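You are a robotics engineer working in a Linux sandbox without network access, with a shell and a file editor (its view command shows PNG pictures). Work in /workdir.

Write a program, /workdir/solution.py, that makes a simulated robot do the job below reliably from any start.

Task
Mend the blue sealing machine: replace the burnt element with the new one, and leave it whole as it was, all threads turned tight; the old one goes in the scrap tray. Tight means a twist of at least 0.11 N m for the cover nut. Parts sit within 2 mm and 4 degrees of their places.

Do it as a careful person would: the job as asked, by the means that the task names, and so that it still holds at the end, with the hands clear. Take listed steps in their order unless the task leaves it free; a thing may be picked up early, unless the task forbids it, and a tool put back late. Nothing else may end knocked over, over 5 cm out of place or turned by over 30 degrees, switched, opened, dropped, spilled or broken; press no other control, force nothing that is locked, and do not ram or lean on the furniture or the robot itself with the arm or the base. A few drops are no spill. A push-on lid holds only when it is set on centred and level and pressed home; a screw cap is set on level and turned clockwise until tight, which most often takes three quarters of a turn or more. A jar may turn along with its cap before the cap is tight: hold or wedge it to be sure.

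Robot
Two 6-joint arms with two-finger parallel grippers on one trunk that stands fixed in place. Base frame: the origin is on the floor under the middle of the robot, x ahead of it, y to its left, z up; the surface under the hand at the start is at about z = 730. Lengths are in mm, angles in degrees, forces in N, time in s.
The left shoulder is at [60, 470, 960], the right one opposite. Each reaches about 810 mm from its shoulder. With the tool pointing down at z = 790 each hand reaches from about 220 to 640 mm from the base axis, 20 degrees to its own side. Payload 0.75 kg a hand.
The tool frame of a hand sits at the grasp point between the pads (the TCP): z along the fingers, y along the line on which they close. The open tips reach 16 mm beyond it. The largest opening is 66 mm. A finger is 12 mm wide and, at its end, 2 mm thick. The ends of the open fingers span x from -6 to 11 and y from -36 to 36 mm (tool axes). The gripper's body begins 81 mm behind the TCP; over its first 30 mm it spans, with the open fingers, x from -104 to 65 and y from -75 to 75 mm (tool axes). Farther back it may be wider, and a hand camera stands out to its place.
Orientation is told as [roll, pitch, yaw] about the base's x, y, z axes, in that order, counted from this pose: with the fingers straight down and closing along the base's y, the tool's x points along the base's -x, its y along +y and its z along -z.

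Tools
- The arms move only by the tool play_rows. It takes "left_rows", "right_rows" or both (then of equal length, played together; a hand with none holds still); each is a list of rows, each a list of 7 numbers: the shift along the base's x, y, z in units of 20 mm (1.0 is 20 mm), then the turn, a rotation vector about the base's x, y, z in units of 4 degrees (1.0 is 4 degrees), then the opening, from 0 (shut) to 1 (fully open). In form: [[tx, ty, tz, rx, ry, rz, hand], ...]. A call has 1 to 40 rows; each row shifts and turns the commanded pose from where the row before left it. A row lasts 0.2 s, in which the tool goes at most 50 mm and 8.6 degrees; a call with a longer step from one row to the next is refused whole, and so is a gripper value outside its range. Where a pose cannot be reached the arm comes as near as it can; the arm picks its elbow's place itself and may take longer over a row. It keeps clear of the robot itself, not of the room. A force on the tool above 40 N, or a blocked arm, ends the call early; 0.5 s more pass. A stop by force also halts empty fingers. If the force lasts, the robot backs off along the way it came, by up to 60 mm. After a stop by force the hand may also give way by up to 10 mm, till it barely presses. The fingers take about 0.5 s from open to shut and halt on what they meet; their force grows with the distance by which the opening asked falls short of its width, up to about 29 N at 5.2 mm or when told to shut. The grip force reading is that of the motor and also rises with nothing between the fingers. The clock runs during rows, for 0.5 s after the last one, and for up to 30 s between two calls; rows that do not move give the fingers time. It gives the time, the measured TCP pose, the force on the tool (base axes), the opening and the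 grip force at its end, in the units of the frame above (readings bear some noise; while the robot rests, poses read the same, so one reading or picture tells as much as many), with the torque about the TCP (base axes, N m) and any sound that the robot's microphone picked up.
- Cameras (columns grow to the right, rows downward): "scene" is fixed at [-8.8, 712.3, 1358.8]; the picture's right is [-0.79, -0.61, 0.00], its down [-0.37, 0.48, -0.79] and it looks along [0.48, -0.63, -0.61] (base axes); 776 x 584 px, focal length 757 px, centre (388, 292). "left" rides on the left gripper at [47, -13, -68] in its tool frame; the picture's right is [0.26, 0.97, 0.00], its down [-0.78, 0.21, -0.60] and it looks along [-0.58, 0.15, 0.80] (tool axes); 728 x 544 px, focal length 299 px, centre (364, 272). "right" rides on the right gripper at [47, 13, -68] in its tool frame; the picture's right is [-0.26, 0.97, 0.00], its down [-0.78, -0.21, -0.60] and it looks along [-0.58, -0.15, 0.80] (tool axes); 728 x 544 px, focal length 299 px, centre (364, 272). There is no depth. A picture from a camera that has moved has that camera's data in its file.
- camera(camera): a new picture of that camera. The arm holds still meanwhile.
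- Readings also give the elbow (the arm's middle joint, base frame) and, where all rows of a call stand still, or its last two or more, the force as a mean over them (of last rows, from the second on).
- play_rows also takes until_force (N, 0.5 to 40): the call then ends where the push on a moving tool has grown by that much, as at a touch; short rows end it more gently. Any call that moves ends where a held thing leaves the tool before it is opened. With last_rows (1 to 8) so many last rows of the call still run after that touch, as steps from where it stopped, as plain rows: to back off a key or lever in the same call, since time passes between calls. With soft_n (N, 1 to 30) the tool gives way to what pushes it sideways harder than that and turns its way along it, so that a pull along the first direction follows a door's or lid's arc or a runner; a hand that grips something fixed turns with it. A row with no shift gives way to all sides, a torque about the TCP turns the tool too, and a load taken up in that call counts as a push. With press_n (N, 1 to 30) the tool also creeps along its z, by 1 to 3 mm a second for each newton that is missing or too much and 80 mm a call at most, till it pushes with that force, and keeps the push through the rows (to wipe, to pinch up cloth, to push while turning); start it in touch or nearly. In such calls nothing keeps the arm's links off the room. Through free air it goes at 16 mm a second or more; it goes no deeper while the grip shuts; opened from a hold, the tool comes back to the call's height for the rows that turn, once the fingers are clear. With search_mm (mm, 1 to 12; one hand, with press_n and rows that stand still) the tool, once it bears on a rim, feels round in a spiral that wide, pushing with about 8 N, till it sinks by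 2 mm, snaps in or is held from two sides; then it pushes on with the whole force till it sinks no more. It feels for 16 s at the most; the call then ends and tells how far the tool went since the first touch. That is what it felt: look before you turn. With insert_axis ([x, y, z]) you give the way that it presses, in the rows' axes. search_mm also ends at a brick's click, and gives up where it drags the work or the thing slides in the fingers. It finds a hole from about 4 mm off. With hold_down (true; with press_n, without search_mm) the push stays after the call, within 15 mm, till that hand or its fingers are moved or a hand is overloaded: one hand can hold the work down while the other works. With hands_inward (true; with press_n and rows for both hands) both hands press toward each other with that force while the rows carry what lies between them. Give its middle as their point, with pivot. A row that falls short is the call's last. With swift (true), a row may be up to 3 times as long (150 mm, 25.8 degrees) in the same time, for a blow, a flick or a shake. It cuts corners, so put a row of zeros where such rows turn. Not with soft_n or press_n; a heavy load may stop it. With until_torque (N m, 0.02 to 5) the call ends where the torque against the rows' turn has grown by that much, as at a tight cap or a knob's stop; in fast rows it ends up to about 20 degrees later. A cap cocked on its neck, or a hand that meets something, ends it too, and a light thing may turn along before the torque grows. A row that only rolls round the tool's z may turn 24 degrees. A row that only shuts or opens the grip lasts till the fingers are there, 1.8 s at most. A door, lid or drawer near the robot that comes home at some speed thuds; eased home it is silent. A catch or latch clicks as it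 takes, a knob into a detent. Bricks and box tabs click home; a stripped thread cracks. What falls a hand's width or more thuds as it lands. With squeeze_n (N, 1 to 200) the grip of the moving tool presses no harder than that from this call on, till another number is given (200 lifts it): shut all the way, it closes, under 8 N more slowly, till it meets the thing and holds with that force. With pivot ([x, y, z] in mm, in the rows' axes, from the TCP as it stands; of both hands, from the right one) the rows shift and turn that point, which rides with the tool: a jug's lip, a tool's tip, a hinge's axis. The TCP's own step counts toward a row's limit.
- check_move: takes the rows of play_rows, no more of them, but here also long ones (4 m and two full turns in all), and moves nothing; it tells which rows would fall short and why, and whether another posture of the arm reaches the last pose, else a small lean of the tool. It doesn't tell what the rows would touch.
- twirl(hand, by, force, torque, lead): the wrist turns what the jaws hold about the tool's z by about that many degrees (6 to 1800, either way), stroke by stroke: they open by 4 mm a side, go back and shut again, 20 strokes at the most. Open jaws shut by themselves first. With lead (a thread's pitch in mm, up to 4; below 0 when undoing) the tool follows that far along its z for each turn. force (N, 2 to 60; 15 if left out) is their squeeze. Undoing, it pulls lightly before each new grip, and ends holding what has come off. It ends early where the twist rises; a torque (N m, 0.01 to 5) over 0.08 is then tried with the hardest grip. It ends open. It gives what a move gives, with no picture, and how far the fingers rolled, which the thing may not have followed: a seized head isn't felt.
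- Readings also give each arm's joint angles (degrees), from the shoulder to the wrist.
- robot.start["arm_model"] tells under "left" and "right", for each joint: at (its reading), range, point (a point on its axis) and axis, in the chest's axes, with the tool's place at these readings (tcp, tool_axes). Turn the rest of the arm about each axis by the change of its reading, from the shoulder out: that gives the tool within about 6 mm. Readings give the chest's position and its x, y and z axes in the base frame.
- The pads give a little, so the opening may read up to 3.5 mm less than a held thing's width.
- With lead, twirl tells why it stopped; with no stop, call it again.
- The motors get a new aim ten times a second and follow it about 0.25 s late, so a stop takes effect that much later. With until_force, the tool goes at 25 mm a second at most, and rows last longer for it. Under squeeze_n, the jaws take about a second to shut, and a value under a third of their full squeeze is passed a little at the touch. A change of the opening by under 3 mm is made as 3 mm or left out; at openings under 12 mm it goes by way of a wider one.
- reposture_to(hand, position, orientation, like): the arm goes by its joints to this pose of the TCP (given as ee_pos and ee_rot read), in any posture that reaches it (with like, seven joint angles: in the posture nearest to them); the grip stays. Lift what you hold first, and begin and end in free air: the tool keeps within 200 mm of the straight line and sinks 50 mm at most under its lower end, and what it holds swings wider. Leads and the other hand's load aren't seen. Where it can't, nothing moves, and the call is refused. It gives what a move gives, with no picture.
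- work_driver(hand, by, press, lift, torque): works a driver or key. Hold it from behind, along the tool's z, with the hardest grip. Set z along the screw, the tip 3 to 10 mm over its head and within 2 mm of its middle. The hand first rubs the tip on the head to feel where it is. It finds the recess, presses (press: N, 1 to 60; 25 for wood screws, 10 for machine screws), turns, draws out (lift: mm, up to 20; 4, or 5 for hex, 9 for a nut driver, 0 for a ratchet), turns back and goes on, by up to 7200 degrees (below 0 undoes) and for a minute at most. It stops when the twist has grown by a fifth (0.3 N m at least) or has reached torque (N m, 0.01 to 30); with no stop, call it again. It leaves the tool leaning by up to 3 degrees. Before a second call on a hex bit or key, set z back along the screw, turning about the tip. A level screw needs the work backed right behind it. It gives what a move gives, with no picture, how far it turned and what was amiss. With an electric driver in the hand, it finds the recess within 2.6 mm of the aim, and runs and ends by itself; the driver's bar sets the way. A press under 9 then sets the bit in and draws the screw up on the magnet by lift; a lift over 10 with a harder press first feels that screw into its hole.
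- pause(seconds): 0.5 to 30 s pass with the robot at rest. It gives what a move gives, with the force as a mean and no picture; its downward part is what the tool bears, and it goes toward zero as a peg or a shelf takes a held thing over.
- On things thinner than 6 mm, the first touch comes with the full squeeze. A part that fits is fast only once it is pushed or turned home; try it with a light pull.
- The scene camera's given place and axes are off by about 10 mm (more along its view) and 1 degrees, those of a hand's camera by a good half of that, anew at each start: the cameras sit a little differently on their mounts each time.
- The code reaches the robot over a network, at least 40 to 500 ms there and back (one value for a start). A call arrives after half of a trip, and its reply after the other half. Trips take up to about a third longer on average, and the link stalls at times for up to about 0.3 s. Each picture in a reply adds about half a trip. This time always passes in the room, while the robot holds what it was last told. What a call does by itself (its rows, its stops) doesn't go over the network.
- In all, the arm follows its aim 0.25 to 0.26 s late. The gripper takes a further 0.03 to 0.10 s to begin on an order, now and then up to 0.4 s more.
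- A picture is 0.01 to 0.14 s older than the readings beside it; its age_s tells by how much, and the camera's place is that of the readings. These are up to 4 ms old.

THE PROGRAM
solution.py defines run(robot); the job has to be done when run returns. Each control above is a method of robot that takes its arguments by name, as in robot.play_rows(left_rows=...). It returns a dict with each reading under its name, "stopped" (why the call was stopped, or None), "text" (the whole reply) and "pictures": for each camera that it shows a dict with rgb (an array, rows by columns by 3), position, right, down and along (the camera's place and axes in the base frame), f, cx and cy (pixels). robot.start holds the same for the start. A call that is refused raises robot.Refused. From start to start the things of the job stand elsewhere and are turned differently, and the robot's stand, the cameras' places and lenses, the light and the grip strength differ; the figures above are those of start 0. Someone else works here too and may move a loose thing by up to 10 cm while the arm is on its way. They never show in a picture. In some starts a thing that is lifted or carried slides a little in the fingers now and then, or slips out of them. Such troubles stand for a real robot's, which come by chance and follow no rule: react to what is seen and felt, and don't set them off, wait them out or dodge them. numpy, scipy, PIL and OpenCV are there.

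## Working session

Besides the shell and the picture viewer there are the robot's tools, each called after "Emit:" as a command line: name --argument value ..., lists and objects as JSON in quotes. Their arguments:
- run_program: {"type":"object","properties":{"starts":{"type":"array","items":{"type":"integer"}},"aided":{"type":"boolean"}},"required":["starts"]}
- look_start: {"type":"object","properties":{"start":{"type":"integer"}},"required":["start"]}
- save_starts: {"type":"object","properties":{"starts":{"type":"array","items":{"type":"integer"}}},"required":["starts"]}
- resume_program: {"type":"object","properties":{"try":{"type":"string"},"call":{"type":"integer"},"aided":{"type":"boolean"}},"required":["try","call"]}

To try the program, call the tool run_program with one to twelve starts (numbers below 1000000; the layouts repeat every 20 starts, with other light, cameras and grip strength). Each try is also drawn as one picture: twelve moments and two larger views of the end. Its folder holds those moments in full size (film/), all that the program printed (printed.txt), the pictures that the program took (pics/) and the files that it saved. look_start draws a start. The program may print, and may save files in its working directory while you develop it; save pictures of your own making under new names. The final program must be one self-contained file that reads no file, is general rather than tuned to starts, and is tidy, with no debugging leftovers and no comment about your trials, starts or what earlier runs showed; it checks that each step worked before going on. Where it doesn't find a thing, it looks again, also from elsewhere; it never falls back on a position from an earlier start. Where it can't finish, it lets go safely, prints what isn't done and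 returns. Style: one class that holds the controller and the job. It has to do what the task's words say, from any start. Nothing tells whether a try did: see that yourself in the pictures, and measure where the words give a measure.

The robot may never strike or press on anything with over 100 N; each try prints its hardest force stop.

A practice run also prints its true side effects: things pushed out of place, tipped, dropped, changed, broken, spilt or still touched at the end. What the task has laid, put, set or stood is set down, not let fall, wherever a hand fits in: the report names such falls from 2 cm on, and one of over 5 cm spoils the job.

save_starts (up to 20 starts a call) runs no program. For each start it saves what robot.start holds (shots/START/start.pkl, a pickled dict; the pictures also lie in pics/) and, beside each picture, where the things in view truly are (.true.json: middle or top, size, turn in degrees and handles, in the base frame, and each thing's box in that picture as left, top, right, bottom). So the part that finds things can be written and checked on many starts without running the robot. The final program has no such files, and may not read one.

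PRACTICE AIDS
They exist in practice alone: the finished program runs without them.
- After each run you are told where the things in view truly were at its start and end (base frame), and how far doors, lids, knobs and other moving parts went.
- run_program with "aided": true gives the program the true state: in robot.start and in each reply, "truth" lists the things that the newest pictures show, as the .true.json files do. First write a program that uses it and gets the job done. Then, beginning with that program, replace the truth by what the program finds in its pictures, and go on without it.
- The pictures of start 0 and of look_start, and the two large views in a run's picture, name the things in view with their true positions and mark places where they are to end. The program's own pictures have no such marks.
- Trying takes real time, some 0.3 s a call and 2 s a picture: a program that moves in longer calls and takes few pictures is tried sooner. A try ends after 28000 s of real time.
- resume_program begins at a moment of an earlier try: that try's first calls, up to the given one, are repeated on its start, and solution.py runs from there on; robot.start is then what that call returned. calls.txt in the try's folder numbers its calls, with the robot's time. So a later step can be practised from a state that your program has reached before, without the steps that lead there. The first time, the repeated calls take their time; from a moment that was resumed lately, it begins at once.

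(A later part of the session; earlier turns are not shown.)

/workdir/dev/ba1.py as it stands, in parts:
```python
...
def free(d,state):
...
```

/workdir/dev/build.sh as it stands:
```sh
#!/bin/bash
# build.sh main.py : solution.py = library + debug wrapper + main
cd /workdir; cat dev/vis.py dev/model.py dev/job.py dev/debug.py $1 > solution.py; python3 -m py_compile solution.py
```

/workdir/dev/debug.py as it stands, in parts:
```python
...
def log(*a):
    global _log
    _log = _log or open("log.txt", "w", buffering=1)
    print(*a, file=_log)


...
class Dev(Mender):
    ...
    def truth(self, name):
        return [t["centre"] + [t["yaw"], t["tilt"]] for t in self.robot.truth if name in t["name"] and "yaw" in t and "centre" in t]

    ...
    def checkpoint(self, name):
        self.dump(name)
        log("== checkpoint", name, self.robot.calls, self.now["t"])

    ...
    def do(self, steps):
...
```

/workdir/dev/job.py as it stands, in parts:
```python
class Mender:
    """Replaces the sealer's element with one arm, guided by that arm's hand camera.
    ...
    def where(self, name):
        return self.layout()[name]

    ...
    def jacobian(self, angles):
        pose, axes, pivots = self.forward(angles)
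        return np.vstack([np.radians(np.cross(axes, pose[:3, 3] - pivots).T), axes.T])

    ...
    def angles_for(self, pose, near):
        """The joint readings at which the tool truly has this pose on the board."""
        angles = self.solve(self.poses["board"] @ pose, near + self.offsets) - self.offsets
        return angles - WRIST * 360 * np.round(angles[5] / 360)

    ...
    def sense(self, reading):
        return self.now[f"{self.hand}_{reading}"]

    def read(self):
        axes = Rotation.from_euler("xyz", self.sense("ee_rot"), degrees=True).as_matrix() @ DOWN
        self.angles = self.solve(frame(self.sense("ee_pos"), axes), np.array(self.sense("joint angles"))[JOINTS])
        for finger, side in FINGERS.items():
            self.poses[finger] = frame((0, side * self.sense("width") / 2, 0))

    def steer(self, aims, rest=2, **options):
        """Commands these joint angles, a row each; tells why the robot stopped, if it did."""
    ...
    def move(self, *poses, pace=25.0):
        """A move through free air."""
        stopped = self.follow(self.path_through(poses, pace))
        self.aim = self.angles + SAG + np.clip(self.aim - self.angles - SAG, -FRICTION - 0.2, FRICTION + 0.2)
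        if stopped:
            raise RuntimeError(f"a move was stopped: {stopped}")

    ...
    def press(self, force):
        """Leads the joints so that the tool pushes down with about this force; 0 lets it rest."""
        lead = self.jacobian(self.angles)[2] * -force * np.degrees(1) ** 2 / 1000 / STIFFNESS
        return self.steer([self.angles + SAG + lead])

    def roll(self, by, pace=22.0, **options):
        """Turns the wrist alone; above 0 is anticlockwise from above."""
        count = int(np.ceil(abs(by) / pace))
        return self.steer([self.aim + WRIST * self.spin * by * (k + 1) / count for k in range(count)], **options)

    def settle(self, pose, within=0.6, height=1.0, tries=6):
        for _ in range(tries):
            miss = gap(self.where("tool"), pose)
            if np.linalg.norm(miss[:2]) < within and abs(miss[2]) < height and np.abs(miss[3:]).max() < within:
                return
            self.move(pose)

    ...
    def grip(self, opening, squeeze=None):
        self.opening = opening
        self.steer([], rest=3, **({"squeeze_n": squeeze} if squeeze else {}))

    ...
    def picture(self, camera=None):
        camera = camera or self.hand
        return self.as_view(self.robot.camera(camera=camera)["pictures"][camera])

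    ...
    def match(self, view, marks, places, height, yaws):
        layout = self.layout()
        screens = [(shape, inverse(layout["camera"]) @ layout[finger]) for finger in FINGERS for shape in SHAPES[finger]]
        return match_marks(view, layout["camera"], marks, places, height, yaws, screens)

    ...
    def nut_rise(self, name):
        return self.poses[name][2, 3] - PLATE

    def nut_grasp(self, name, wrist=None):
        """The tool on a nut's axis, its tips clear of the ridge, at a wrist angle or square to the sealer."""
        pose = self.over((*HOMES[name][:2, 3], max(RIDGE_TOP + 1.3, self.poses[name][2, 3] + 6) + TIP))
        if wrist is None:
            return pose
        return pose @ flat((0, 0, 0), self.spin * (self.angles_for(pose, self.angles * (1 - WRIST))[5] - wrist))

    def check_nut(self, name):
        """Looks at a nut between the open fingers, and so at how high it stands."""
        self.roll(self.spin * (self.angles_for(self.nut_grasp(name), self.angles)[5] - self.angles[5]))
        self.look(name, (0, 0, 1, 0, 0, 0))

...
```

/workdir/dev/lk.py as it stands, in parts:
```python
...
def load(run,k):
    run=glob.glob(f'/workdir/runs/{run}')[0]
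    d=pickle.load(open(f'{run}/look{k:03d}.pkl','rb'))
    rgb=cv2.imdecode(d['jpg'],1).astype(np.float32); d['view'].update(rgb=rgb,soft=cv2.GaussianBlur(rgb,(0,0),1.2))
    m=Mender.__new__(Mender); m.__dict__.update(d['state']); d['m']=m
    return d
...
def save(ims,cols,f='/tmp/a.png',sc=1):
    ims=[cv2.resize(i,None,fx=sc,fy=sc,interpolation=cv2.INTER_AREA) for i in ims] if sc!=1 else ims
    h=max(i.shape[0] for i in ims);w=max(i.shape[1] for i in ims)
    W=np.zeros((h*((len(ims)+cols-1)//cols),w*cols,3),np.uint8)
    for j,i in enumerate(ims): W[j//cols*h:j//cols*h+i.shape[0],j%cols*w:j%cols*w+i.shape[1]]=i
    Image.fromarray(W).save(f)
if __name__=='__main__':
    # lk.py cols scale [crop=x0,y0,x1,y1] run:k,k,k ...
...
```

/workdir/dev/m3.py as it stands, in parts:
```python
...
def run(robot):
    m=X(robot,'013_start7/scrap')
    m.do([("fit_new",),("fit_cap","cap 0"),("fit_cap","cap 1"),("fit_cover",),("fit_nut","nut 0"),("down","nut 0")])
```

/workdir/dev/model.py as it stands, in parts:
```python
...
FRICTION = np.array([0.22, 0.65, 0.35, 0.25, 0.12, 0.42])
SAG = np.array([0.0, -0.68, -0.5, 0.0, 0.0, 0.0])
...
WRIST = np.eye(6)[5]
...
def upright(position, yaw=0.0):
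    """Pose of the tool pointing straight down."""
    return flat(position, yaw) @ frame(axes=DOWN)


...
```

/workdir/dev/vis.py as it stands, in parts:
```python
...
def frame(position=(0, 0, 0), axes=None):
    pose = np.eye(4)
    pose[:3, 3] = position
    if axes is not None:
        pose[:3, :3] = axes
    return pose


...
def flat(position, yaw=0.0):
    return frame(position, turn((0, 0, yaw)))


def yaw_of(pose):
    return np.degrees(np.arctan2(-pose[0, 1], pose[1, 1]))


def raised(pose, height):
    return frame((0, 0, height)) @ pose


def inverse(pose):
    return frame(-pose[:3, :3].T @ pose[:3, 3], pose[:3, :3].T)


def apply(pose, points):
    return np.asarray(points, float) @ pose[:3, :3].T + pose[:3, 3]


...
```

```bash
cd /workdir; cat runs/025_start7/log.txt | cut -c1-200 | grep -v "^look"
```

```text
== step test_nut0
      . [572] t=1035.1 p=[-26.82  43.55  86.3 ] yaw=-150.3 tilt=[-0.42  0.07] F=[1.1, 1.6, -0.8] M=[0.07, -0.02, -0.11] w=30.0 g=0.0 lag=[ 0.02 -0.11  0.38 -0.12 -0.06 -0.19]
      . [573] t=1036.4 p=[-29.51  39.61  82.32] yaw=-149.1 tilt=[-0.33 -0.59] F=[8.0, 8.1, -2.7] M=[-0.05, 0.11, -0.05] w=30.0 g=0.0 lag=[ 0.31 -0.91  0.57 -0.15 -0.19  0.2 ]
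      . [574] t=1037.7 p=[-31.01  41.66  86.87] yaw=-149.8 tilt=[-0.31 -0.11] F=[3.6, 3.5, -4.3] M=[-0.04, -0.07, 0.06] w=30.0 g=0.0 lag=[ 0.15 -0.66 -0.23 -0.02 -0.1   0.36]
      . [575] t=1039.0 p=[-29.12  41.44  87.21] yaw=-149.4 tilt=[ 0.12 -0.2 ] F=[-5.3, -5.0, -0.7] M=[-0.01, 0.1, -0.13] w=30.0 g=0.0 lag=[-0.27  0.61 -0.54 -0.1  -0.14 -0.26]
      . [576] t=1040.3 p=[-28.3   44.13  88.26] yaw=-149.3 tilt=[0.05 0.12] F=[-7.9, -8.5, 1.4] M=[0.04, -0.13, -0.06] w=30.0 g=0.0 lag=[-0.45  0.54 -0.21  0.08 -0.21 -0.07]
      . [577] t=1042.2 p=[-25.99  43.25  88.55] yaw=-149.3 tilt=[0.21 0.45] F=[-5.7, -4.7, -0.3] M=[0.1, -0.1, -0.03] w=21.0 g=7.9 lag=[-0.11  0.61 -0.27 -0.06  0.13  0.3 ]
      . [578] t=1043.5 p=[-25.89  43.25  88.35] yaw=-149.3 tilt=[0.21 0.45] F=[4.9, 5.1, 4.8] M=[-0.12, 0.07, 0.01] w=21.0 g=7.2 lag=[0.01 0.6  0.38 0.27 0.04 0.01]
   gripped 21.0 7.2 ([396.0, -119.0, 808.0, -84.0, 0], [[421.0, -161.0, 794.0, -88.0, 0]])
      . [580] t=1045.3 p=[-25.35  42.04  88.23] yaw=-179.2 tilt=[0.16 0.25] F=[-1.7, -4.9, 0.6] M=[0.2, -0.08, 0.13] w=21.0 g=7.2 lag=[ 0.11  0.56  0.43  0.41 -0.16  0.14]
   k 0 lag=-0.14 M [0.2, -0.08, 0.13] w 21.0 ([396.0, -119.0, 808.0, -113.0, 0], [[421.0, -161.0, 794.0, -88.0, 0]])
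      . [582] t=1047.0 p=[-25.64  40.56  87.81] yaw=151.0 tilt=[ 0.04 -0.08] F=[-0.9, -3.1, 3.4] M=[0.05, -0.07, 0.2] w=21.0 g=7.5 lag=[ 0.15  0.55  0.37  0.6  -0.41  0.31]
   k 1 lag=-0.31 M [0.05, -0.07, 0.2] w 21.0 ([396.0, -119.0, 808.0, -143.0, 0], [[421.0, -161.0, 794.0, -88.0, 0]])
      . [584] t=1048.8 p=[-26.42  39.21  87.61] yaw=120.6 tilt=[-0.22 -0.38] F=[0.0, -2.6, 5.4] M=[0.02, 0.1, 0.09] w=21.0 g=7.7 lag=[ 0.18  0.54  0.33  0.63 -0.8  -0.03]
   k 2 lag=0.03 M [0.02, 0.1, 0.09] w 21.0 ([396.0, -119.0, 808.0, -173.0, 0], [[421.0, -161.0, 794.0, -88.0, 0]])
      . [586] t=1050.6 p=[-27.96  39.08  87.62] yaw=90.9 tilt=[-0.44 -0.66] F=[-3.2, -6.0, 3.4] M=[0.04, -0.04, 0.1] w=21.0 g=7.2 lag=[ 0.05  0.54  0.34  0.67 -1.17  0.05]
   k 3 lag=-0.05 M [0.04, -0.04, 0.1] w 21.0 ([396.0, -119.0, 808.0, 157.0, 0], [[421.0, -161.0, 794.0, -88.0, 0]])
      . [588] t=1052.4 p=[-29.57  39.57  87.45] yaw=61.1 tilt=[-0.76 -0.89] F=[-8.1, -9.4, 3.8] M=[0.02, -0.1, 0.14] w=21.0 g=7.2 lag=[-0.1   0.42  0.52  0.57 -1.64  0.16]
   k 4 lag=-0.16 M [0.02, -0.1, 0.14] w 21.0 ([396.0, -119.0, 808.0, 127.0, 0], [[421.0, -161.0, 794.0, -88.0, 0]])
      . [590] t=1054.1 p=[-30.23  40.64  87.21] yaw=31.2 tilt=[-1.13 -0.8 ] F=[-5.5, -5.5, 3.9] M=[-0.06, -0.07, 0.11] w=21.0 g=8.2 lag=[-0.11  0.23  0.81  0.18 -1.93  0.42]
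   k 5 lag=-0.42 M [-0.06, -0.07, 0.11] w 21.0 ([396.0, -119.0, 808.0, 97.0, 0], [[421.0, -161.0, 794.0, -88.0, 0]])
      . [592] t=1055.9 p=[-30.67  41.87  87.25] yaw=1.4 tilt=[-1.22 -0.55] F=[-5.1, -3.8, 4.3] M=[-0.06, 0.1, 0.1] w=21.0 g=8.3 lag=[-0.15  0.2   0.88 -0.11 -1.85  0.79]
   k 6 lag=-0.79 M [-0.06, 0.1, 0.1] w 21.0 ([396.0, -119.0, 808.0, 67.0, 0], [[421.0, -161.0, 794.0, -88.0, 0]])
      . [594] t=1057.7 p=[-30.58  43.37  87.18] yaw=-28.5 tilt=[-1.17 -0.19] F=[-6.3, -6.4, 0.8] M=[0.02, -0.16, 0.16] w=21.0 g=7.1 lag=[-0.17  0.18  0.9  -0.38 -1.54  0.98]
   k 7 lag=-0.98 M [0.02, -0.16, 0.16] w 21.0 ([396.0, -119.0, 807.0, 38.0, 0], [[421.0, -161.0, 794.0, -88.0, 0]])
      . [596] t=1059.5 p=[-31.    46.57  87.04] yaw=-58.4 tilt=[-1.03  0.43] F=[-0.7, 0.6, 1.5] M=[-0.07, 0.01, 0.14] w=20.4 g=6.1 lag=[-0.33  0.15  0.92 -0.77 -0.98  1.11]
   k 8 lag=-1.11 M [-0.07, 0.01, 0.14] w 20.4 ([396.0, -119.0, 807.0, 22.0, 0], [[421.0, -161.0, 794.0, -88.0, 0]])
      . [598] t=1061.3 p=[-30.22  51.66  87.26] yaw=-88.3 tilt=[-0.37  1.36] F=[-0.4, 3.2, -0.1] M=[0.1, -0.09, 0.02] w=14.1 g=6.4 lag=[-0.61  0.13  1.   -0.97  0.12  1.02]
   k 9 lag=-1.02 M [0.1, -0.09, 0.02] w 14.1 ([395.0, -120.0, 807.0, 22.0, 0], [[420.0, -161.0, 794.0, -87.0, 0]])
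   [600] stopped in row 3 (right hand): the held thing left the tool; the commanded pose is now the measured one
      . [600] t=1063.1 p=[-27.65  52.29  87.2 ] yaw=-118.2 tilt=[0.28 1.63] F=[2.2, 2.0, 0.1] M=[0.0, 0.14, -0.15] w=0.0 g=10.6 lag=[0.   0.68 0.5  0.   0.   0.  ]
   k 10 lag=-0.00 M [0.0, 0.14, -0.15] w 0.0 ([391.0, -121.0, 807.0, 24.0, 0], [[417.0, -161.0, 794.0, -86.0, 0]])
      . [602] t=1064.7 p=[-26.43  53.44  89.89] yaw=-118.2 tilt=[0.36 1.59] F=[-2.7, -4.1, -2.1] M=[0.1, -0.04, 0.01] w=0.0 g=10.3 lag=[-0.03 -0.03  0.63  0.1  -0.58 -0.06]
      . [603] t=1066.2 p=[-26.22  53.63  90.19] yaw=-118.2 tilt=[0.41 1.68] F=[-2.1, -2.1, -1.6] M=[0.01, 0.0, 0.01] w=30.0 g=0.1 lag=[-0.02  0.01  0.63  0.07 -0.51 -0.03]
      . [604] t=1068.5 p=[-27.89  56.09  97.92] yaw=-0.1 tilt=[-1.21  1.75] F=[-7.9, -7.8, 0.7] M=[0.15, -0.03, -0.14] w=30.0 g=0.1 lag=[ 0.13 -0.1   2.46 -1.28 -3.43  0.61]
   rise 1.7651467269429872 ([391.0, -121.0, 807.0, 24.0, 0], [[417.0, -161.0, 794.0, -86.0, 0]])
      . [607] t=1072.2 p=[-18.36  54.81  89.84] yaw=-152.6 tilt=[1.28 1.32] F=[4.8, 6.4, -2.3] M=[-0.05, -0.01, -0.08] w=30.0 g=0.1 lag=[-0.17 -0.45  1.3   1.24 -0.54 -1.05]
      . [608] t=1073.5 p=[-32.78  40.45  85.66] yaw=-150.7 tilt=[-0.2  -0.37] F=[7.7, 8.8, -3.7] M=[0.04, 0.03, -0.13] w=30.0 g=0.0 lag=[-0.53 -0.24  0.93  0.89 -0.26 -0.94]
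      . [609] t=1074.8 p=[-32.69  41.58  87.12] yaw=-151.0 tilt=[-0.45 -0.16] F=[-6.1, -7.3, 1.4] M=[-0.04, -0.04, 0.14] w=30.0 g=0.1 lag=[-0.69  1.04 -0.15  0.58 -0.35  0.17]
      . [610] t=1076.1 p=[-28.04  41.88  87.54] yaw=-151.5 tilt=[ 0.21 -0.14] F=[-7.0, -7.5, 2.0] M=[-0.04, 0.12, 0.1] w=30.0 g=0.0 lag=[-0.51  0.92 -0.23  0.45 -0.41 -0.36]
      . [611] t=1078.2 p=[-27.25  42.85  87.27] yaw=-151.7 tilt=[0.1  0.03] F=[-7.0, -7.1, 0.1] M=[0.09, -0.11, 0.07] w=21.0 g=8.8 lag=[-0.36  0.64  0.1   0.23 -0.39 -0.39]
      . [612] t=1079.5 p=[-27.35  42.87  87.28] yaw=-151.8 tilt=[0.06 0.12] F=[-2.2, -2.7, -0.2] M=[0.08, -0.17, 0.1] w=21.0 g=7.9 lag=[ 0.03  0.65  0.32  0.2   0.05 -0.02]
   gripped 21.0 7.9 ([391.0, -121.0, 807.0, 24.0, 0], [[417.0, -161.0, 794.0, -86.0, 0]])
      . [614] t=1081.3 p=[-25.18  41.16  87.59] yaw=177.8 tilt=[ 0.42 -0.17] F=[-2.2, -4.4, 0.5] M=[0.26, -0.13, 0.1] w=20.7 g=6.1 lag=[ 0.16  0.65  0.39  0.75  0.04 -0.47]
   k 0 lag=0.47 M [0.26, -0.13, 0.1] w 20.7 ([390.0, -121.0, 807.0, 15.0, 0], [[417.0, -161.0, 794.0, -86.0, 0]])
      . [616] t=1083.1 p=[-23.51  37.29  87.74] yaw=147.9 tilt=[ 0.06 -0.73] F=[-0.9, -5.0, 1.1] M=[0.13, -0.08, 0.07] w=17.7 g=5.4 lag=[ 0.56  0.52  0.67  0.94 -0.77 -0.13]
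   k 1 lag=0.13 M [0.13, -0.08, 0.07] w 17.7 ([390.0, -121.0, 807.0, 14.0, 0], [[416.0, -161.0, 794.0, -86.0, 0]])
   [618] stopped in row 4 (right hand): the held thing left the tool; the commanded pose is now the measured one
      . [618] t=1085.3 p=[-21.99  30.62  86.79] yaw=117.6 tilt=[-0.32 -1.98] F=[1.1, 1.1, 0.1] M=[0.0, 0.12, 0.03] w=0.0 g=0.1 lag=[0.   0.68 0.5  0.   0.   0.  ]
   k 2 lag=-0.00 M [0.0, 0.12, 0.03] w 0.0 ([390.0, -121.0, 807.0, 15.0, 0], [[416.0, -161.0, 794.0, -86.0, 0]])
      . [620] t=1087.1 p=[-22.79  28.67  87.14] yaw=87.7 tilt=[-0.48 -2.51] F=[-5.6, -6.6, -0.5] M=[0.09, 0.0, 0.07] w=0.0 g=0.0 lag=[-0.01  0.74  0.44  0.29 -0.51 -0.05]
   k 3 lag=0.05 M [0.09, 0.0, 0.07] w 0.0 ([390.0, -121.0, 807.0, 15.0, 0], [[416.0, -161.0, 794.0, -86.0, 0]])
      . [622] t=1088.9 p=[-22.16  27.16  87.33] yaw=57.6 tilt=[-0.13 -3.23] F=[-4.4, -5.7, 0.7] M=[0.1, 0.01, 0.06] w=0.0 g=0.1 lag=[-0.14  0.71  0.52  1.11 -0.82 -0.69]
   k 4 lag=0.69 M [0.1, 0.01, 0.06] w 0.0 ([390.0, -121.0, 807.0, 15.0, 0], [[416.0, -161.0, 794.0, -86.0, 0]])
      . [624] t=1090.6 p=[-22.2   27.68  88.02] yaw=27.8 tilt=[-0.48 -3.86] F=[-6.0, -7.4, 0.8] M=[0.05, -0.1, 0.14] w=0.0 g=0.0 lag=[-0.28  0.29  1.41  1.3  -1.97 -0.71]
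   k 5 lag=0.71 M [0.05, -0.1, 0.14] w 0.0 ([390.0, -121.0, 807.0, 15.0, 0], [[416.0, -161.0, 794.0, -86.0, 0]])
      . [626] t=1092.4 p=[-22.35  27.74  88.13] yaw=-2.3 tilt=[-0.99 -4.39] F=[-6.9, -7.9, -0.1] M=[0.08, -0.07, 0.1] w=0.0 g=0.1 lag=[-0.32 -0.15  2.21  1.29 -3.06 -0.81]
   k 6 lag=0.81 M [0.08, -0.07, 0.1] w 0.0 ([390.0, -121.0, 807.0, 15.0, 0], [[416.0, -161.0, 794.0, -86.0, 0]])
      . [628] t=1094.2 p=[-23.43  25.88  88.55] yaw=-32.3 tilt=[-1.59 -4.76] F=[-7.7, -10.3, 3.4] M=[0.07, -0.07, 0.16] w=0.0 g=0.1 lag=[-0.19 -0.18  2.33  1.13 -3.81 -0.49]
   k 7 lag=0.49 M [0.07, -0.07, 0.16] w 0.0 ([390.0, -121.0, 807.0, 15.0, 0], [[416.0, -161.0, 794.0, -86.0, 0]])
      . [630] t=1096.0 p=[-25.12  23.84  88.33] yaw=-62.2 tilt=[-2.88 -5.2 ] F=[-8.0, -12.0, 6.4] M=[-0.2, 0.09, 0.22] w=0.0 g=0.0 lag=[ 0.07 -0.54  2.87  0.55 -5.21  0.27]
   k 8 lag=-0.27 M [-0.2, 0.09, 0.22] w 0.0 ([390.0, -121.0, 807.0, 15.0, 0], [[416.0, -161.0, 794.0, -86.0, 0]])
      . [632] t=1097.7 p=[-22.92  24.05  87.41] yaw=-92.3 tilt=[-2.96 -4.36] F=[-8.6, -12.5, 2.5] M=[-0.08, -0.09, 0.2] w=0.0 g=1.3 lag=[ 0.5  -0.6   2.85 -0.12 -4.56  0.84]
   k 9 lag=-0.84 M [-0.08, -0.09, 0.2] w 0.0 ([390.0, -121.0, 807.0, 16.0, 0], [[416.0, -161.0, 794.0, -86.0, 0]])
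      . [634] t=1099.5 p=[-20.76  29.5   87.06] yaw=-122.3 tilt=[-2.49 -2.61] F=[0.2, 0.3, 0.6] M=[-0.11, 0.04, 0.1] w=0.0 g=0.0 lag=[ 0.6  -0.58  2.84 -1.15 -3.03  1.25]
   k 10 lag=-1.25 M [-0.11, 0.04, 0.1] w 0.0 ([390.0, -121.0, 807.0, 16.0, 0], [[416.0, -161.0, 794.0, -86.0, 0]])
      . [636] t=1101.1 p=[-19.25  34.28  96.83] yaw=-122.1 tilt=[-3.59 -2.59] F=[-7.5, -7.3, -0.2] M=[0.01, -0.12, -0.08] w=0.0 g=0.1 lag=[-0.01 -0.44  2.84 -0.82 -3.22  0.55]
      . [637] t=1102.6 p=[-20.26  35.39  96.91] yaw=-122.2 tilt=[-3.87 -2.29] F=[-6.3, -6.1, -0.2] M=[0.03, -0.14, -0.06] w=30.0 g=0.1 lag=[-0.02 -0.44  2.86 -1.26 -3.24  0.7 ]
      . [638] t=1104.9 p=[-16.11  31.97  93.32] yaw=-2.9 tilt=[-2.16 -3.88] F=[3.2, 3.7, -0.9] M=[0.12, -0.05, -0.14] w=30.0 g=0.2 lag=[-0.33 -0.76  2.7   1.18 -2.63 -1.65]
   rise -0.12541719142071628 ([390.0, -121.0, 807.0, 16.0, 0], [[416.0, -161.0, 794.0, -86.0, 0]])
== checkpoint test_nut0 640 1104.9
```

```bash
cd /workdir; cat > dev/m4.py <<'EOF'
class X(Dev):
    def tr(m):
        m.picture()
        return m.truth("cover nut")[0], m.truth("blue")
    def lagw(m): return (m.aim-m.angles)[5]*m.spin
    def off(m,name): return apply(inverse(m.where("tool")),m.where(name)[:3,3])
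    def light(m,name,squeeze):
        way=-1
        start = -165 * way * m.spin
        m.roll(m.spin * (start - m.angles[5]))
        m.settle(m.nut_grasp(name, start)@frame((-1.2,0,0)), tries=4)
        m.grip(0, squeeze); m.press(6)
        log("   gripped", m.off(name), m.sense("width"), m.sense("gripper_force"), m.tr())
        s=m.roll(-330,pace=6,until_torque=0.05)
        log("   end",s,m.off(name),f"lag={m.lagw():.2f}","M",m.sense("moment"),"w",m.sense("width"),m.tr())
        m.press(0); m.grip(30); m.check_nut(name); log("   rise",m.nut_rise(name),m.tr())
    def firm(m,name):
        m.settle(raised(m.nut_grasp(name),-4)@flat((0,0,0),-25)@frame((-2,0,0)), tries=4)
        m.grip(0,200); m.press(0)
        log("   gripped", m.off(name), m.sense("width"), m.sense("gripper_force"), m.tr())
        for k in range(22):
            m.steer([m.aim+WRIST*m.spin*-0.75*j for j in (1,2)],rest=6)
            log("   k",k,f"yaw={yaw_of(m.where('tool')):.1f} lag={m.lagw():.2f}","M",m.sense("moment"),"w",m.sense("width"),m.off(name),m.tr())
        m.press(0); m.grip(26)
    def test(m,name):
        m.light(name,10); m.checkpoint("seated"); m.firm(name)
def run(robot):
    m=X(robot,'024_start7/down_nut0')
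    m.do([("test","nut 0")])
EOF
dev/build.sh dev/m4.py
```

```text
(no output)
```

Emit:
resume_program --try "024_start7" --call 571 --aided true

```text
start 7: the program ran to its end; ended at 1138 s after 69 calls; force stops 0; side effects: none; picture: runs/026_start7/film.png
truly, at the start (base frame, mm): new element middle [315.0, -50.0, 756.0], turned -90.0 degrees; non-stick cover middle [430.0, -160.0, 803.0], turned -90.0 degrees; terminal cap middle [430.0, -72.0, 815.0], turned -90.0 degrees; terminal cap middle [430.0, -248.0, 815.0], turned -90.0 degrees; cover nut middle [402.0, -118.0, 807.0], turned -90.0 degrees; cover nut middle [458.0, -202.0, 807.0], turned -90.0 degrees; burnt element middle [430.0, -160.0, 805.0], turned -90.0 degrees; scrap tray top [310.0, -330.0, 744.0], turned -90.0 degrees; sealing machine arm middle [430.0, -412.0, 843.0], turned to 178.0 degrees (shut 0.0, open 178.0); blue sealing machine middle [426.0, -160.0, 794.0], turned -90.0 degrees; sealer repair work board middle [355.0, -180.0, 742.0], turned -90.0 degrees; scrap tray middle [310.0, -330.0, 751.0], turned -90.0 degrees; sealer repair leaflet middle [673.0, -128.0, 863.0], turned -95.0 degrees
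truly, at the end (base frame, mm): new element middle [440.0, -160.0, 805.0], turned -95.0 degrees; non-stick cover middle [440.0, -160.0, 803.0], turned -95.0 degrees; terminal cap middle [447.0, -72.0, 815.0], turned -83.0 degrees; cover nut middle [415.0, -116.0, 807.0], turned 9.0 degrees; cover nut middle [277.0, -170.0, 748.0], turned 98.0 degrees; burnt element middle [310.0, -330.0, 746.0], turned -90.0 degrees; scrap tray top [310.0, -330.0, 744.0], turned -90.0 degrees; blue sealing machine middle [435.0, -160.0, 794.0], turned -94.0 degrees; sealer repair work board middle [355.0, -180.0, 742.0], turned -90.0 degrees; scrap tray middle [310.0, -330.0, 751.0], turned -90.0 degrees; sealer repair leaflet middle [673.0, -128.0, 863.0], turned -95.0 degrees; sealing machine arm middle [421.0, -412.0, 843.0], turned to 178.0 degrees (shut 0.0, open 178.0); kitchen scale tare button middle [514.0, 445.0, 779.0], slid to -0.0 (shut 0.0, open 2.0); marker pen middle [510.0, 630.0, 769.0], turned -172.0 degrees; kitchen scale middle [600.0, 500.0, 769.0], turned -90.0 degrees
truly, parts that move: sealing machine arm turns from 0 (shut) to 178 (open) degrees: 178 at the start, 178 to 178 on the way, 178 at the end; kitchen scale tare button slides from 0 (shut) to 2 (open) mm: -0 at the start, -0 to -0 on the way, -0 at the end
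```

```bash
cd /workdir; cat runs/026_start7/log.txt | cut -c1-200 | grep -v "^look" | awk '/^      \./{n++; if(n>18) next} {print}'
```

```text
== step test_nut0
      . [572] t=1035.1 p=[-26.92  43.55  86.4 ] yaw=-150.3 tilt=[-0.42  0.07] F=[1.0, 1.4, -0.8] M=[0.06, -0.01, -0.13] w=30.0 g=0.0 lag=[ 0.01 -0.09  0.36 -0.12 -0.07 -0.2 ]
      . [573] t=1036.4 p=[-30.41  38.83  82.22] yaw=-149.3 tilt=[-0.21 -0.41] F=[9.2, 8.0, -3.6] M=[-0.04, 0.1, -0.1] w=30.0 g=0.0 lag=[ 0.36 -0.79  0.33 -0.19  0.14  0.04]
      . [574] t=1037.7 p=[-33.1   39.87  85.08] yaw=-149.7 tilt=[-0.59 -0.4 ] F=[0.7, -0.5, -5.0] M=[0.04, -0.09, 0.14] w=30.0 g=0.1 lag=[ 0.2  -0.75 -0.33 -0.02 -0.04  0.47]
      . [575] t=1039.0 p=[-30.52  40.82  85.44] yaw=-149.4 tilt=[-0.06 -0.09] F=[-3.5, -4.2, -1.1] M=[-0.03, 0.1, -0.18] w=30.0 g=0.0 lag=[-0.17  0.24 -0.76 -0.34  0.21 -0.1 ]
      . [576] t=1040.3 p=[-28.23  43.42  90.25] yaw=-149.5 tilt=[0.13 0.16] F=[-6.9, -5.9, 0.0] M=[0.01, -0.16, 0.06] w=30.0 g=0.0 lag=[-0.26  0.34 -0.01 -0.22 -0.18  0.68]
      . [577] t=1042.2 p=[-27.15  42.58  90.23] yaw=-149.9 tilt=[0.21 0.2 ] F=[-4.3, -5.0, 0.2] M=[0.03, -0.11, 0.07] w=21.0 g=8.9 lag=[-0.11  0.36 -0.04 -0.19 -0.08  0.35]
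      . [578] t=1043.5 p=[-27.16  42.49  90.14] yaw=-149.9 tilt=[0.12 0.15] F=[0.2, -0.5, 2.9] M=[-0.03, -0.05, 0.06] w=21.0 g=9.7 lag=[ 0.02  0.58  0.45  0.26 -0.1   0.04]
   gripped [-1.07  0.04 29.37] 21.0 9.7 ([396.0, -119.0, 808.0, -84.0, 0], [[421.0, -161.0, 794.0, -88.0, 0]])
      . [581] t=1062.6 p=[-27.3   49.63  87.79] yaw=-119.2 tilt=[-0.05  1.21] F=[4.4, 4.8, -0.9] M=[0.2, -0.26, -0.01] w=15.0 g=9.0 lag=[-0.23 -0.12  1.22 -0.76  0.45  0.98]
   end None [-7.48  3.41 26.86] lag=-0.98 M [0.2, -0.26, -0.01] w 15.0 ([392.0, -120.0, 807.0, 16.0, 0], [[418.0, -161.0, 794.0, -87.0, 0]])
   [583] stopped in row 3 (right hand): the held thing left the tool; the commanded pose is now the measured one
      . [583] t=1064.9 p=[-25.54  51.74  88.92] yaw=-118.9 tilt=[0.26 1.98] F=[0.9, 1.0, 0.9] M=[-0.08, 0.1, 0.01] w=0.0 g=2.4 lag=[0.   0.68 0.5  0.   0.   0.  ]
      . [584] t=1066.4 p=[-26.1   52.7   89.08] yaw=-119.0 tilt=[-0.01  2.12] F=[-0.2, -0.2, -0.8] M=[0.04, -0.11, -0.06] w=30.0 g=0.2 lag=[-0.01  0.59  0.69 -0.33 -0.19  0.06]
      . [585] t=1068.7 p=[-42.55  61.68  89.52] yaw=0.2 tilt=[-3.23  1.41] F=[-13.7, -7.1, 1.5] M=[0.05, 0.02, -0.21] w=29.7 g=0.0 lag=[-1.37 -0.21  2.2  -2.31 -3.72  0.43]
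   rise 1.7651467269429872 ([393.0, -120.0, 807.0, 16.0, 0], [[419.0, -161.0, 794.0, -87.0, 0]])
== checkpoint seated 587 1068.7
      . [588] t=1071.9 p=[-28.54  54.53  87.22] yaw=27.1 tilt=[0.74 0.47] F=[-0.7, 10.3, 2.5] M=[-0.05, 0.18, -0.2] w=29.1 g=0.1 lag=[-2.62 -0.88  3.51 -2.1  -3.93  0.39]
      . [589] t=1073.2 p=[-14.53  33.16  83.24] yaw=23.8 tilt=[ 0.47 -0.28] F=[2.2, 6.6, 1.6] M=[0.01, 0.04, 0.13] w=30.6 g=1.2 lag=[ 1.13 -1.08  0.99  0.44 -0.36  0.51]
      . [590] t=1074.5 p=[-17.47  30.76  80.95] yaw=23.7 tilt=[ 0.11 -0.45] F=[8.6, 7.8, -1.6] M=[-0.06, 0.01, 0.11] w=30.0 g=0.6 lag=[ 1.99 -0.87  0.11  0.92 -0.07  0.57]
      . [591] t=1075.8 p=[-29.22  41.01  80.93] yaw=25.4 tilt=[-0.22 -0.62] F=[2.9, 1.6, -3.1] M=[0.07, -0.04, 0.14] w=30.0 g=0.0 lag=[ 0.21 -0.84 -0.69  0.77 -0.13  0.63]
      . [592] t=1077.3 p=[-29.28  42.83  81.48] yaw=25.2 tilt=[-0.22 -0.17] F=[5.4, 7.4, -2.4] M=[-0.12, 0.02, -0.03] w=0.0 g=25.8 lag=[ 0.18 -0.81 -0.48  0.09  0.09  0.56]
      . [593] t=1078.5 p=[-30.01  42.48  81.19] yaw=25.7 tilt=[-0.38 -0.24] F=[-1.1, 1.1, 2.1] M=[-0.11, -0.04, -0.11] w=0.0 g=25.6 lag=[-0.    0.   -0.07 -0.07 -0.1   0.54]
   gripped [-1.76 -1.29 20.42] 0.0 25.6 ([415.0, -116.0, 807.0, 9.0, 0], [[435.0, -160.0, 794.0, -94.0, 0]])
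      . [595] t=1081.1 p=[-29.48  42.76  80.8 ] yaw=25.2 tilt=[-0.35 -0.12] F=[0.5, 2.1, 1.9] M=[-0.07, 0.07, 0.12] w=0.0 g=26.0 lag=[ 0.04 -0.07 -0.02 -0.14  0.03  1.61]
   k 0 yaw=27.9 lag=-1.61 M [-0.07, 0.07, 0.12] w 0.0 [-1.15 -1.33 20.03] ([415.0, -116.0, 807.0, 9.0, 0], [[435.0, -160.0, 794.0, -94.0, 0]])
   k 1 yaw=25.9 lag=-1.15 M [-0.04, 0.1, 0.06] w 0.0 [-1.93 -1.07 19.72] ([415.0, -116.0, 807.0, 9.0, 0], [[435.0, -160.0, 794.0, -94.0, 0]])
   k 2 yaw=24.2 lag=-0.93 M [0.04, 0.01, 0.07] w 0.0 [-1.99 -0.91 19.52] ([415.0, -116.0, 807.0, 9.0, 0], [[435.0, -160.0, 794.0, -94.0, 0]])
   k 3 yaw=23.1 lag=-1.35 M [0.06, -0.02, 0.1] w 0.0 [-2.1  -0.69 19.32] ([415.0, -116.0, 807.0, 9.0, 0], [[435.0, -160.0, 794.0, -94.0, 0]])
   k 4 yaw=21.1 lag=-0.84 M [0.08, -0.06, 0.11] w 0.0 [-2.44 -0.73 19.02] ([415.0, -116.0, 807.0, 9.0, 0], [[435.0, -160.0, 794.0, -94.0, 0]])
   k 5 yaw=19.8 lag=-1.05 M [0.09, -0.03, 0.07] w 0.0 [-2.89 -0.4  19.01] ([415.0, -116.0, 807.0, 9.0, 0], [[435.0, -160.0, 794.0, -94.0, 0]])
   k 6 yaw=18.7 lag=-1.45 M [0.1, -0.04, 0.09] w 0.0 [-3.03 -0.14 19.  ] ([415.0, -116.0, 807.0, 9.0, 0], [[435.0, -160.0, 794.0, -94.0, 0]])
   k 7 yaw=16.7 lag=-0.88 M [0.01, 0.07, 0.04] w 0.0 [-2.2   0.48 18.98] ([415.0, -116.0, 807.0, 9.0, 0], [[435.0, -160.0, 794.0, -94.0, 0]])
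   k 8 yaw=15.6 lag=-1.45 M [0.06, -0.1, 0.15] w 0.0 [-2.86 -0.61 18.83] ([415.0, -116.0, 807.0, 9.0, 0], [[435.0, -160.0, 794.0, -94.0, 0]])
   k 9 yaw=13.7 lag=-0.93 M [-0.03, 0.14, 0.08] w 0.0 [-2.75  0.22 18.6 ] ([415.0, -116.0, 807.0, 9.0, 0], [[435.0, -160.0, 794.0, -94.0, 0]])
   k 10 yaw=12.3 lag=-1.07 M [-0.13, 0.03, 0.16] w 0.0 [-2.17 -0.5  18.63] ([415.0, -116.0, 807.0, 9.0, 0], [[435.0, -160.0, 794.0, -94.0, 0]])
   k 11 yaw=11.0 lag=-1.28 M [0.11, -0.05, 0.09] w 0.0 [-2.63  0.01 18.51] ([415.0, -116.0, 807.0, 9.0, 0], [[435.0, -160.0, 794.0, -94.0, 0]])
   k 12 yaw=9.3 lag=-1.14 M [0.09, -0.03, 0.07] w 0.0 [-3.1   0.11 18.51] ([415.0, -116.0, 807.0, 9.0, 0], [[435.0, -160.0, 794.0, -94.0, 0]])
   k 13 yaw=7.8 lag=-1.02 M [-0.03, 0.12, 0.09] w 0.0 [-2.21  0.24 18.31] ([415.0, -116.0, 807.0, 9.0, 0], [[435.0, -160.0, 794.0, -94.0, 0]])
   k 14 yaw=6.4 lag=-1.38 M [0.08, -0.03, 0.11] w 0.0 [-3.77  0.24 18.42] ([415.0, -116.0, 807.0, 9.0, 0], [[435.0, -160.0, 794.0, -94.0, 0]])
   k 15 yaw=5.2 lag=-1.50 M [0.0, 0.15, 0.07] w 0.0 [-2.79  0.48 18.21] ([415.0, -116.0, 807.0, 9.0, 0], [[435.0, -160.0, 794.0, -94.0, 0]])
   k 16 yaw=3.2 lag=-1.07 M [0.07, -0.06, 0.09] w 0.0 [-1.43 -1.06 18.15] ([415.0, -116.0, 807.0, 9.0, 0], [[435.0, -160.0, 794.0, -94.0, 0]])
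   k 17 yaw=2.2 lag=-1.59 M [0.1, -0.04, 0.08] w 0.0 [-1.72 -0.62 17.95] ([415.0, -116.0, 807.0, 9.0, 0], [[435.0, -160.0, 794.0, -94.0, 0]])
   k 18 yaw=0.6 lag=-1.51 M [0.07, -0.05, 0.11] w 0.0 [-2.86  0.55 17.92] ([415.0, -116.0, 807.0, 9.0, 0], [[435.0, -160.0, 794.0, -94.0, 0]])
   k 19 yaw=-1.1 lag=-1.30 M [0.01, 0.04, 0.12] w 0.0 [-2.39 -0.   18.04] ([415.0, -116.0, 807.0, 9.0, 0], [[435.0, -160.0, 794.0, -94.0, 0]])
   k 20 yaw=-2.5 lag=-1.46 M [0.08, -0.03, 0.1] w 0.0 [-2.51 -0.17 18.05] ([415.0, -116.0, 807.0, 9.0, 0], [[435.0, -160.0, 794.0, -94.0, 0]])
   k 21 yaw=-4.2 lag=-1.20 M [-0.03, 0.12, 0.06] w 0.0 [-1.85  0.2  17.94] ([415.0, -116.0, 807.0, 9.0, 0], [[435.0, -160.0, 794.0, -94.0, 0]])
== checkpoint test_nut0 640 1138.3
```

```bash
cd /workdir; cat > /tmp/lagfit.py <<'EOF'
import re,sys
sys.argv=['x']
exec(open('/workdir/dev/lk.py').read().split("if __name__")[0])
def rows(run,ck):
    d=pickle.load(open(f'/workdir/runs/{run}/{ck}.pkl','rb')); m=Mender.__new__(Mender); m.__dict__.update(d['state'])
    out=[]
    for l in open(f'/workdir/runs/{run}/log.txt'):
        g=re.match(r'\s+\. \[(\d+)\] t=\S+ p=\[(.*?)\] yaw=(\S+) tilt=\[(.*?)\] F=\[(.*?)\] M=\[(.*?)\] w=(\S+) g=(\S+) lag=\[(.*?)\]',l)
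        if not g: continue
        f=lambda s:np.array(s.replace(',',' ').split(),float)
        p,yaw,F,M,w,gr,lag=f(g[2]),float(g[3]),f(g[5]),f(g[6]),float(g[7]),float(g[8]),f(g[9])
        if int(g[1])<25: continue
        try: a=m.angles_for(m.where('sealer')@upright(p,yaw),m.angles*(1-WRIST))
        except Exception: continue
        J=m.jacobian(a); tau=np.degrees(J[:3].T)@F/1000+J[3:].T@M
        out.append([int(g[1]),gr,*lag,*tau,*a,*p])
    return np.array(out)
for run,ck in (('013_start7','scrap'),('013_start12','park_nut1')):
    R=rows(run,ck); free=R[R[:,1]<1]
    print(run,len(R),len(free))
    for j in range(6):
        lag,tau=free[:,2+j],free[:,8+j]
        A=np.c_[tau,np.ones(len(tau))]; c=np.linalg.lstsq(A,lag,rcond=None)[0]
        print(j,'lag sd %.2f tau sd %.2f'%(lag.std(),tau.std()),'fit',c,'K',-57.3/c[0],'res %.2f'%(lag-A@c).std(),'tau pct',np.percentile(tau,[2,15,50,85,98]))
    np.save('/tmp/'+run+'.npy',R)
EOF
python3 /tmp/lagfit.py
```

```text
Traceback (most recent call last):
  File "/tmp/lagfit.py", line 19, in <module>
    R=rows(run,ck); free=R[R[:,1]<1]
                           ~^^^^^
IndexError: too many indices for array: array is 1-dimensional, but 2 were indexed
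```

```bash
cd /workdir; sed -n 30,34p runs/013_start7/log.txt | cut -c1-250; for r in runs/01[3-9]* runs/02*; do echo $r $(grep -c "lag=" $r/log.txt) $(ls $r/*.pkl | grep -v look | xargs -n1 basename | tr '\n' ' '); done
```

```text
      . [26] t=66.7 p=[-103.83   45.72  144.19] yaw=-0.3 tilt=[0.17 0.21] F=[1.7, 1.7, 3.6] M=[-0.13, -0.05, 0.07] w=66.0 g=0.1
spot 13 [27] new 0.73 (array([-112.44,  105.09,    0.  ]), np.float64(-0.0))
look 14 [27] board:0.00[0.31 0.04 0.05] sealer:0.86[-0.45 -0.79 -0.17] new:0.83[ 0.43  2.47  1.37 -0.04] len=412
== checkpoint locate_new 27 66.7
== step unscrew_nut0
runs/013_start12 0 calibrate.pkl locate_new.pkl locate_tray.pkl park_nut0.pkl park_nut1.pkl unscrew_nut0.pkl unscrew_nut1.pkl
runs/013_start7 0 calibrate.pkl locate_new.pkl locate_tray.pkl park_cap0.pkl park_cap1.pkl park_cover.pkl park_nut0.pkl park_nut1.pkl scrap.pkl unscrew_nut0.pkl unscrew_nut1.pkl
runs/014_start7 158 fit_cap_cap0.pkl fit_cap_cap1.pkl fit_new.pkl
runs/015_start7 153 calibrate.pkl trial.pkl
runs/016_start7 230 trial.pkl
runs/017_start7 88 trial.pkl
runs/018_start7 222 trial.pkl
runs/019_start7 0 trial.pkl
runs/020_start7 62 trial.pkl
runs/021_start7 0
runs/022_start7 170 trial.pkl
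runs/023_start7 91 trial.pkl
runs/024_start7 172 down_nut0.pkl fit_cap_cap0.pkl fit_cap_cap1.pkl fit_cover.pkl fit_new.pkl fit_nut_nut0.pkl
runs/025_start7 63 test_nut0.pkl
runs/026_start7 64 seated.pkl test_nut0.pklls: cannot access 'runs/021_start7/*.pkl': No such file or directory
basename: missing operand
Try 'basename --help' for more information.
```

```bash
cd /workdir; sed -i "s/(('013_start7','scrap'),('013_start12','park_nut1'))/(('014_start7','fit_new'),('024_start7','fit_new'),('022_start7','trial'),('018_start7','trial'))/" /tmp/lagfit.py; python3 /tmp/lagfit.py
```

```text
014_start7 158 39
0 lag sd 0.33 tau sd 0.33 fit [-0.57 -0.04] K 101.35043879854481 res 0.27 tau pct [-0.45 -0.33  0.07  0.49  0.62]
1 lag sd 0.71 tau sd 1.39 fit [-0.39  0.14] K 145.33312452312052 res 0.45 tau pct [-1.81 -1.4   0.17  2.12  2.45]
2 lag sd 0.52 tau sd 1.60 fit [-0.23  0.05] K 244.5961293816486 res 0.37 tau pct [-2.54 -1.31  0.42  2.    3.18]
3 lag sd 0.40 tau sd 0.15 fit [ 0.28 -0.02] K -207.4199486876735 res 0.40 tau pct [-0.28 -0.14  0.    0.17  0.31]
4 lag sd 0.34 tau sd 0.88 fit [ 0.11 -0.14] K -509.9670609319844 res 0.33 tau pct [-1.66 -0.5  -0.07  1.15  1.91]
5 lag sd 0.51 tau sd 0.07 fit [-2.88 -0.09] K 19.868210816265115 res 0.47 tau pct [-0.15 -0.1   0.    0.07  0.12]
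024_start7 172 92
0 lag sd 0.27 tau sd 0.31 fit [-0.48 -0.  ] K 119.95294643764493 res 0.23 tau pct [-0.49 -0.34 -0.04  0.26  0.73]
1 lag sd 0.65 tau sd 1.10 fit [-0.33  0.03] K 175.78643371225706 res 0.55 tau pct [-1.63 -1.05  0.24  1.74  2.26]
2 lag sd 0.60 tau sd 1.87 fit [-0.12  0.1 ] K 468.58989344374857 res 0.55 tau pct [-3.31 -2.25  0.12  1.88  3.33]
3 lag sd 0.33 tau sd 0.14 fit [-0.26 -0.07] K 223.76233468336608 res 0.33 tau pct [-0.22 -0.14 -0.01  0.13  0.32]
4 lag sd 0.53 tau sd 1.19 fit [-0.09 -0.24] K 613.6313810934689 res 0.52 tau pct [-2.31 -1.73 -0.08  1.33  2.08]
5 lag sd 0.43 tau sd 0.08 fit [-3.08  0.02] K 18.624942708176157 res 0.35 tau pct [-0.14 -0.07  0.03  0.09  0.15]
022_start7 170 7
0 lag sd 0.15 tau sd 0.29 fit [-0.4  -0.03] K 144.99154099983616 res 0.09 tau pct [-0.28 -0.13  0.28  0.42  0.57]
1 lag sd 0.46 tau sd 1.61 fit [-0.24  0.23] K 240.91135976285145 res 0.25 tau pct [-1.98 -1.87  0.77  1.43  2.29]
2 lag sd 0.44 tau sd 1.95 fit [-0.1   0.21] K 557.6721049560102 res 0.40 tau pct [-1.78 -1.52  1.41  2.07  3.51]
3 lag sd 0.20 tau sd 0.15 fit [-0.06 -0.27] K 1025.6846238485373 res 0.20 tau pct [-0.14 -0.01  0.02  0.19  0.34]
4 lag sd 0.44 tau sd 0.90 fit [-0.1  -0.11] K 570.4088823255547 res 0.43 tau pct [-0.41 -0.27 -0.07  1.21  2.04]
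5 lag sd 0.29 tau sd 0.08 fit [-2.7   0.11] K 21.248605055543344 res 0.19 tau pct [-0.11 -0.09  0.02  0.06  0.13]
018_start7 222 9
0 lag sd 0.21 tau sd 0.19 fit [-0.05  0.27] K 1119.9631993757432 res 0.21 tau pct [-0.38 -0.35 -0.14  0.09  0.16]
1 lag sd 0.78 tau sd 1.36 fit [-0.4   0.33] K 143.62304538217555 res 0.56 tau pct [-1.42 -1.3   0.15  1.78  2.4 ]
2 lag sd 0.59 tau sd 1.85 fit [-0.11  0.11] K 523.513450424995 res 0.56 tau pct [-1.79 -1.19  1.39  2.91  3.41]
3 lag sd 0.14 tau sd 0.17 fit [-0.47 -0.39] K 121.0719492161739 res 0.11 tau pct [-0.29 -0.28  0.06  0.13  0.14]
4 lag sd 0.55 tau sd 1.07 fit [ 0.1  -0.12] K -554.7302758971201 res 0.54 tau pct [-1.25 -0.26  0.35  1.79  2.06]
5 lag sd 0.40 tau sd 0.09 fit [-3.49  0.16] K 16.419562750674817 res 0.25 tau pct [-0.13 -0.13 -0.02  0.07  0.1 ]
```

```bash
cd /workdir; python3 - <<'EOF'
s=open('dev/job.py').read()
s=s.replace("""        return self.steer([self.angles + SAG + lead])
""","""        self.steer([self.angles + SAG + lead])
        self.lag = np.clip(self.aim - self.angles - SAG, -FRICTION, FRICTION)
""")
open('dev/job.py','w').write(s)
EOF
cat > dev/m4.py <<'EOF'
class X(Dev):
    def tr(m):
        m.picture()
        return m.truth("cover nut")[0], m.truth("blue")
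    def lagw(m): return (m.aim-m.angles)[5]*m.spin
    def off(m,name): return apply(inverse(m.where("tool")),m.where(name)[:3,3])
    def light(m,name,squeeze):
        way=-1
        m.press(0)
        start = -165 * way * m.spin
        m.roll(m.spin * (start - m.angles[5]))
        m.settle(m.nut_grasp(name, start)@frame((-1.5,0,0)), tries=6)
        m.grip(0, squeeze); m.press(6)
        log("   gripped", m.off(name), m.sense("width"), m.sense("gripper_force"), m.tr())
        s=m.roll(-230,pace=6,until_torque=0.02)
        log("   end",s,m.off(name),f"lag={m.lagw():.2f}","M",m.sense("moment"),"w",m.sense("width"),m.tr())
        for k in range(14):
            s=m.steer([m.aim+WRIST*m.spin*-2*j for j in (1,2,3)],rest=6,until_torque=0.03)
            log("   k",k,s,f"yaw={yaw_of(m.where('tool')):.1f} lag={m.lagw():.2f}","M",m.sense("moment"),"w",m.sense("width"),m.off(name),m.tr())
            if s or abs(m.off(name)[0]-1.5)>3: break
        m.press(0); m.grip(30); m.move(raised(m.nut_grasp(name),8)); m.check_nut(name); log("   rise",m.nut_rise(name),m.tr())
    def firm(m,name):
        m.settle(raised(m.nut_grasp(name),-4)@flat((0,0,0),-25)@frame((-2.5,0,0)), tries=6)
        m.grip(0,200); m.press(0)
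        log("   gripped", m.off(name), m.sense("width"), m.sense("gripper_force"), m.tr())
        for k in range(22):
            m.steer([m.aim+WRIST*m.spin*-0.75*j for j in (1,2)],rest=6)
            log("   k",k,f"yaw={yaw_of(m.where('tool')):.1f} lag={m.lagw():.2f}","M",m.sense("moment"),"w",m.sense("width"),m.off(name),m.tr())
        m.press(0); m.grip(26)
    def test(m,name):
        m.light(name,16); m.checkpoint("seated"); m.firm(name)
def run(robot):
    m=X(robot,'024_start7/down_nut0')
    m.do([("test","nut 0")])
EOF
dev/build.sh dev/m4.py
```

```text
(no output)
```

Emit:
resume_program --try "024_start7" --call 571 --aided true

```text
start 7: the program ran to its end; ended at 1190 s after 99 calls; force stops 0; side effects: none; picture: runs/027_start7/film.png
truly, at the start (base frame, mm): new element middle [315.0, -50.0, 756.0], turned -90.0 degrees; non-stick cover middle [430.0, -160.0, 803.0], turned -90.0 degrees; terminal cap middle [430.0, -72.0, 815.0], turned -90.0 degrees; terminal cap middle [430.0, -248.0, 815.0], turned -90.0 degrees; cover nut middle [402.0, -118.0, 807.0], turned -90.0 degrees; cover nut middle [458.0, -202.0, 807.0], turned -90.0 degrees; burnt element middle [430.0, -160.0, 805.0], turned -90.0 degrees; scrap tray top [310.0, -330.0, 744.0], turned -90.0 degrees; sealing machine arm middle [430.0, -412.0, 843.0], turned to 178.0 degrees (shut 0.0, open 178.0); blue sealing machine middle [426.0, -160.0, 794.0], turned -90.0 degrees; sealer repair work board middle [355.0, -180.0, 742.0], turned -90.0 degrees; scrap tray middle [310.0, -330.0, 751.0], turned -90.0 degrees; sealer repair leaflet middle [673.0, -128.0, 863.0], turned -95.0 degrees
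truly, at the end (base frame, mm): new element middle [424.0, -161.0, 805.0], turned -87.0 degrees; non-stick cover middle [424.0, -161.0, 803.0], turned -88.0 degrees; terminal cap middle [419.0, -73.0, 815.0], turned -76.0 degrees; terminal cap middle [428.0, -249.0, 815.0], turned -87.0 degrees; cover nut middle [393.0, -120.0, 807.0], turned -6.0 degrees; cover nut middle [277.0, -170.0, 748.0], turned 98.0 degrees; burnt element middle [310.0, -330.0, 746.0], turned -90.0 degrees; scrap tray top [310.0, -330.0, 744.0], turned -90.0 degrees; blue sealing machine middle [419.0, -161.0, 794.0], turned -87.0 degrees; sealer repair work board middle [355.0, -180.0, 742.0], turned -90.0 degrees; scrap tray middle [310.0, -330.0, 751.0], turned -90.0 degrees; sealer repair leaflet middle [673.0, -128.0, 863.0], turned -95.0 degrees; sealing machine arm middle [437.0, -413.0, 843.0], turned to 178.0 degrees (shut 0.0, open 178.0); kitchen scale tare button middle [514.0, 445.0, 779.0], slid to -0.0 (shut 0.0, open 2.0); marker pen middle [510.0, 630.0, 769.0], turned -172.0 degrees; kitchen scale middle [600.0, 500.0, 769.0], turned -90.0 degrees
truly, parts that move: sealing machine arm turns from 0 (shut) to 178 (open) degrees: 178 at the start, 178 to 178 on the way, 178 at the end; kitchen scale tare button slides from 0 (shut) to 2 (open) mm: -0 at the start, -0 to -0 on the way, -0 at the end
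```

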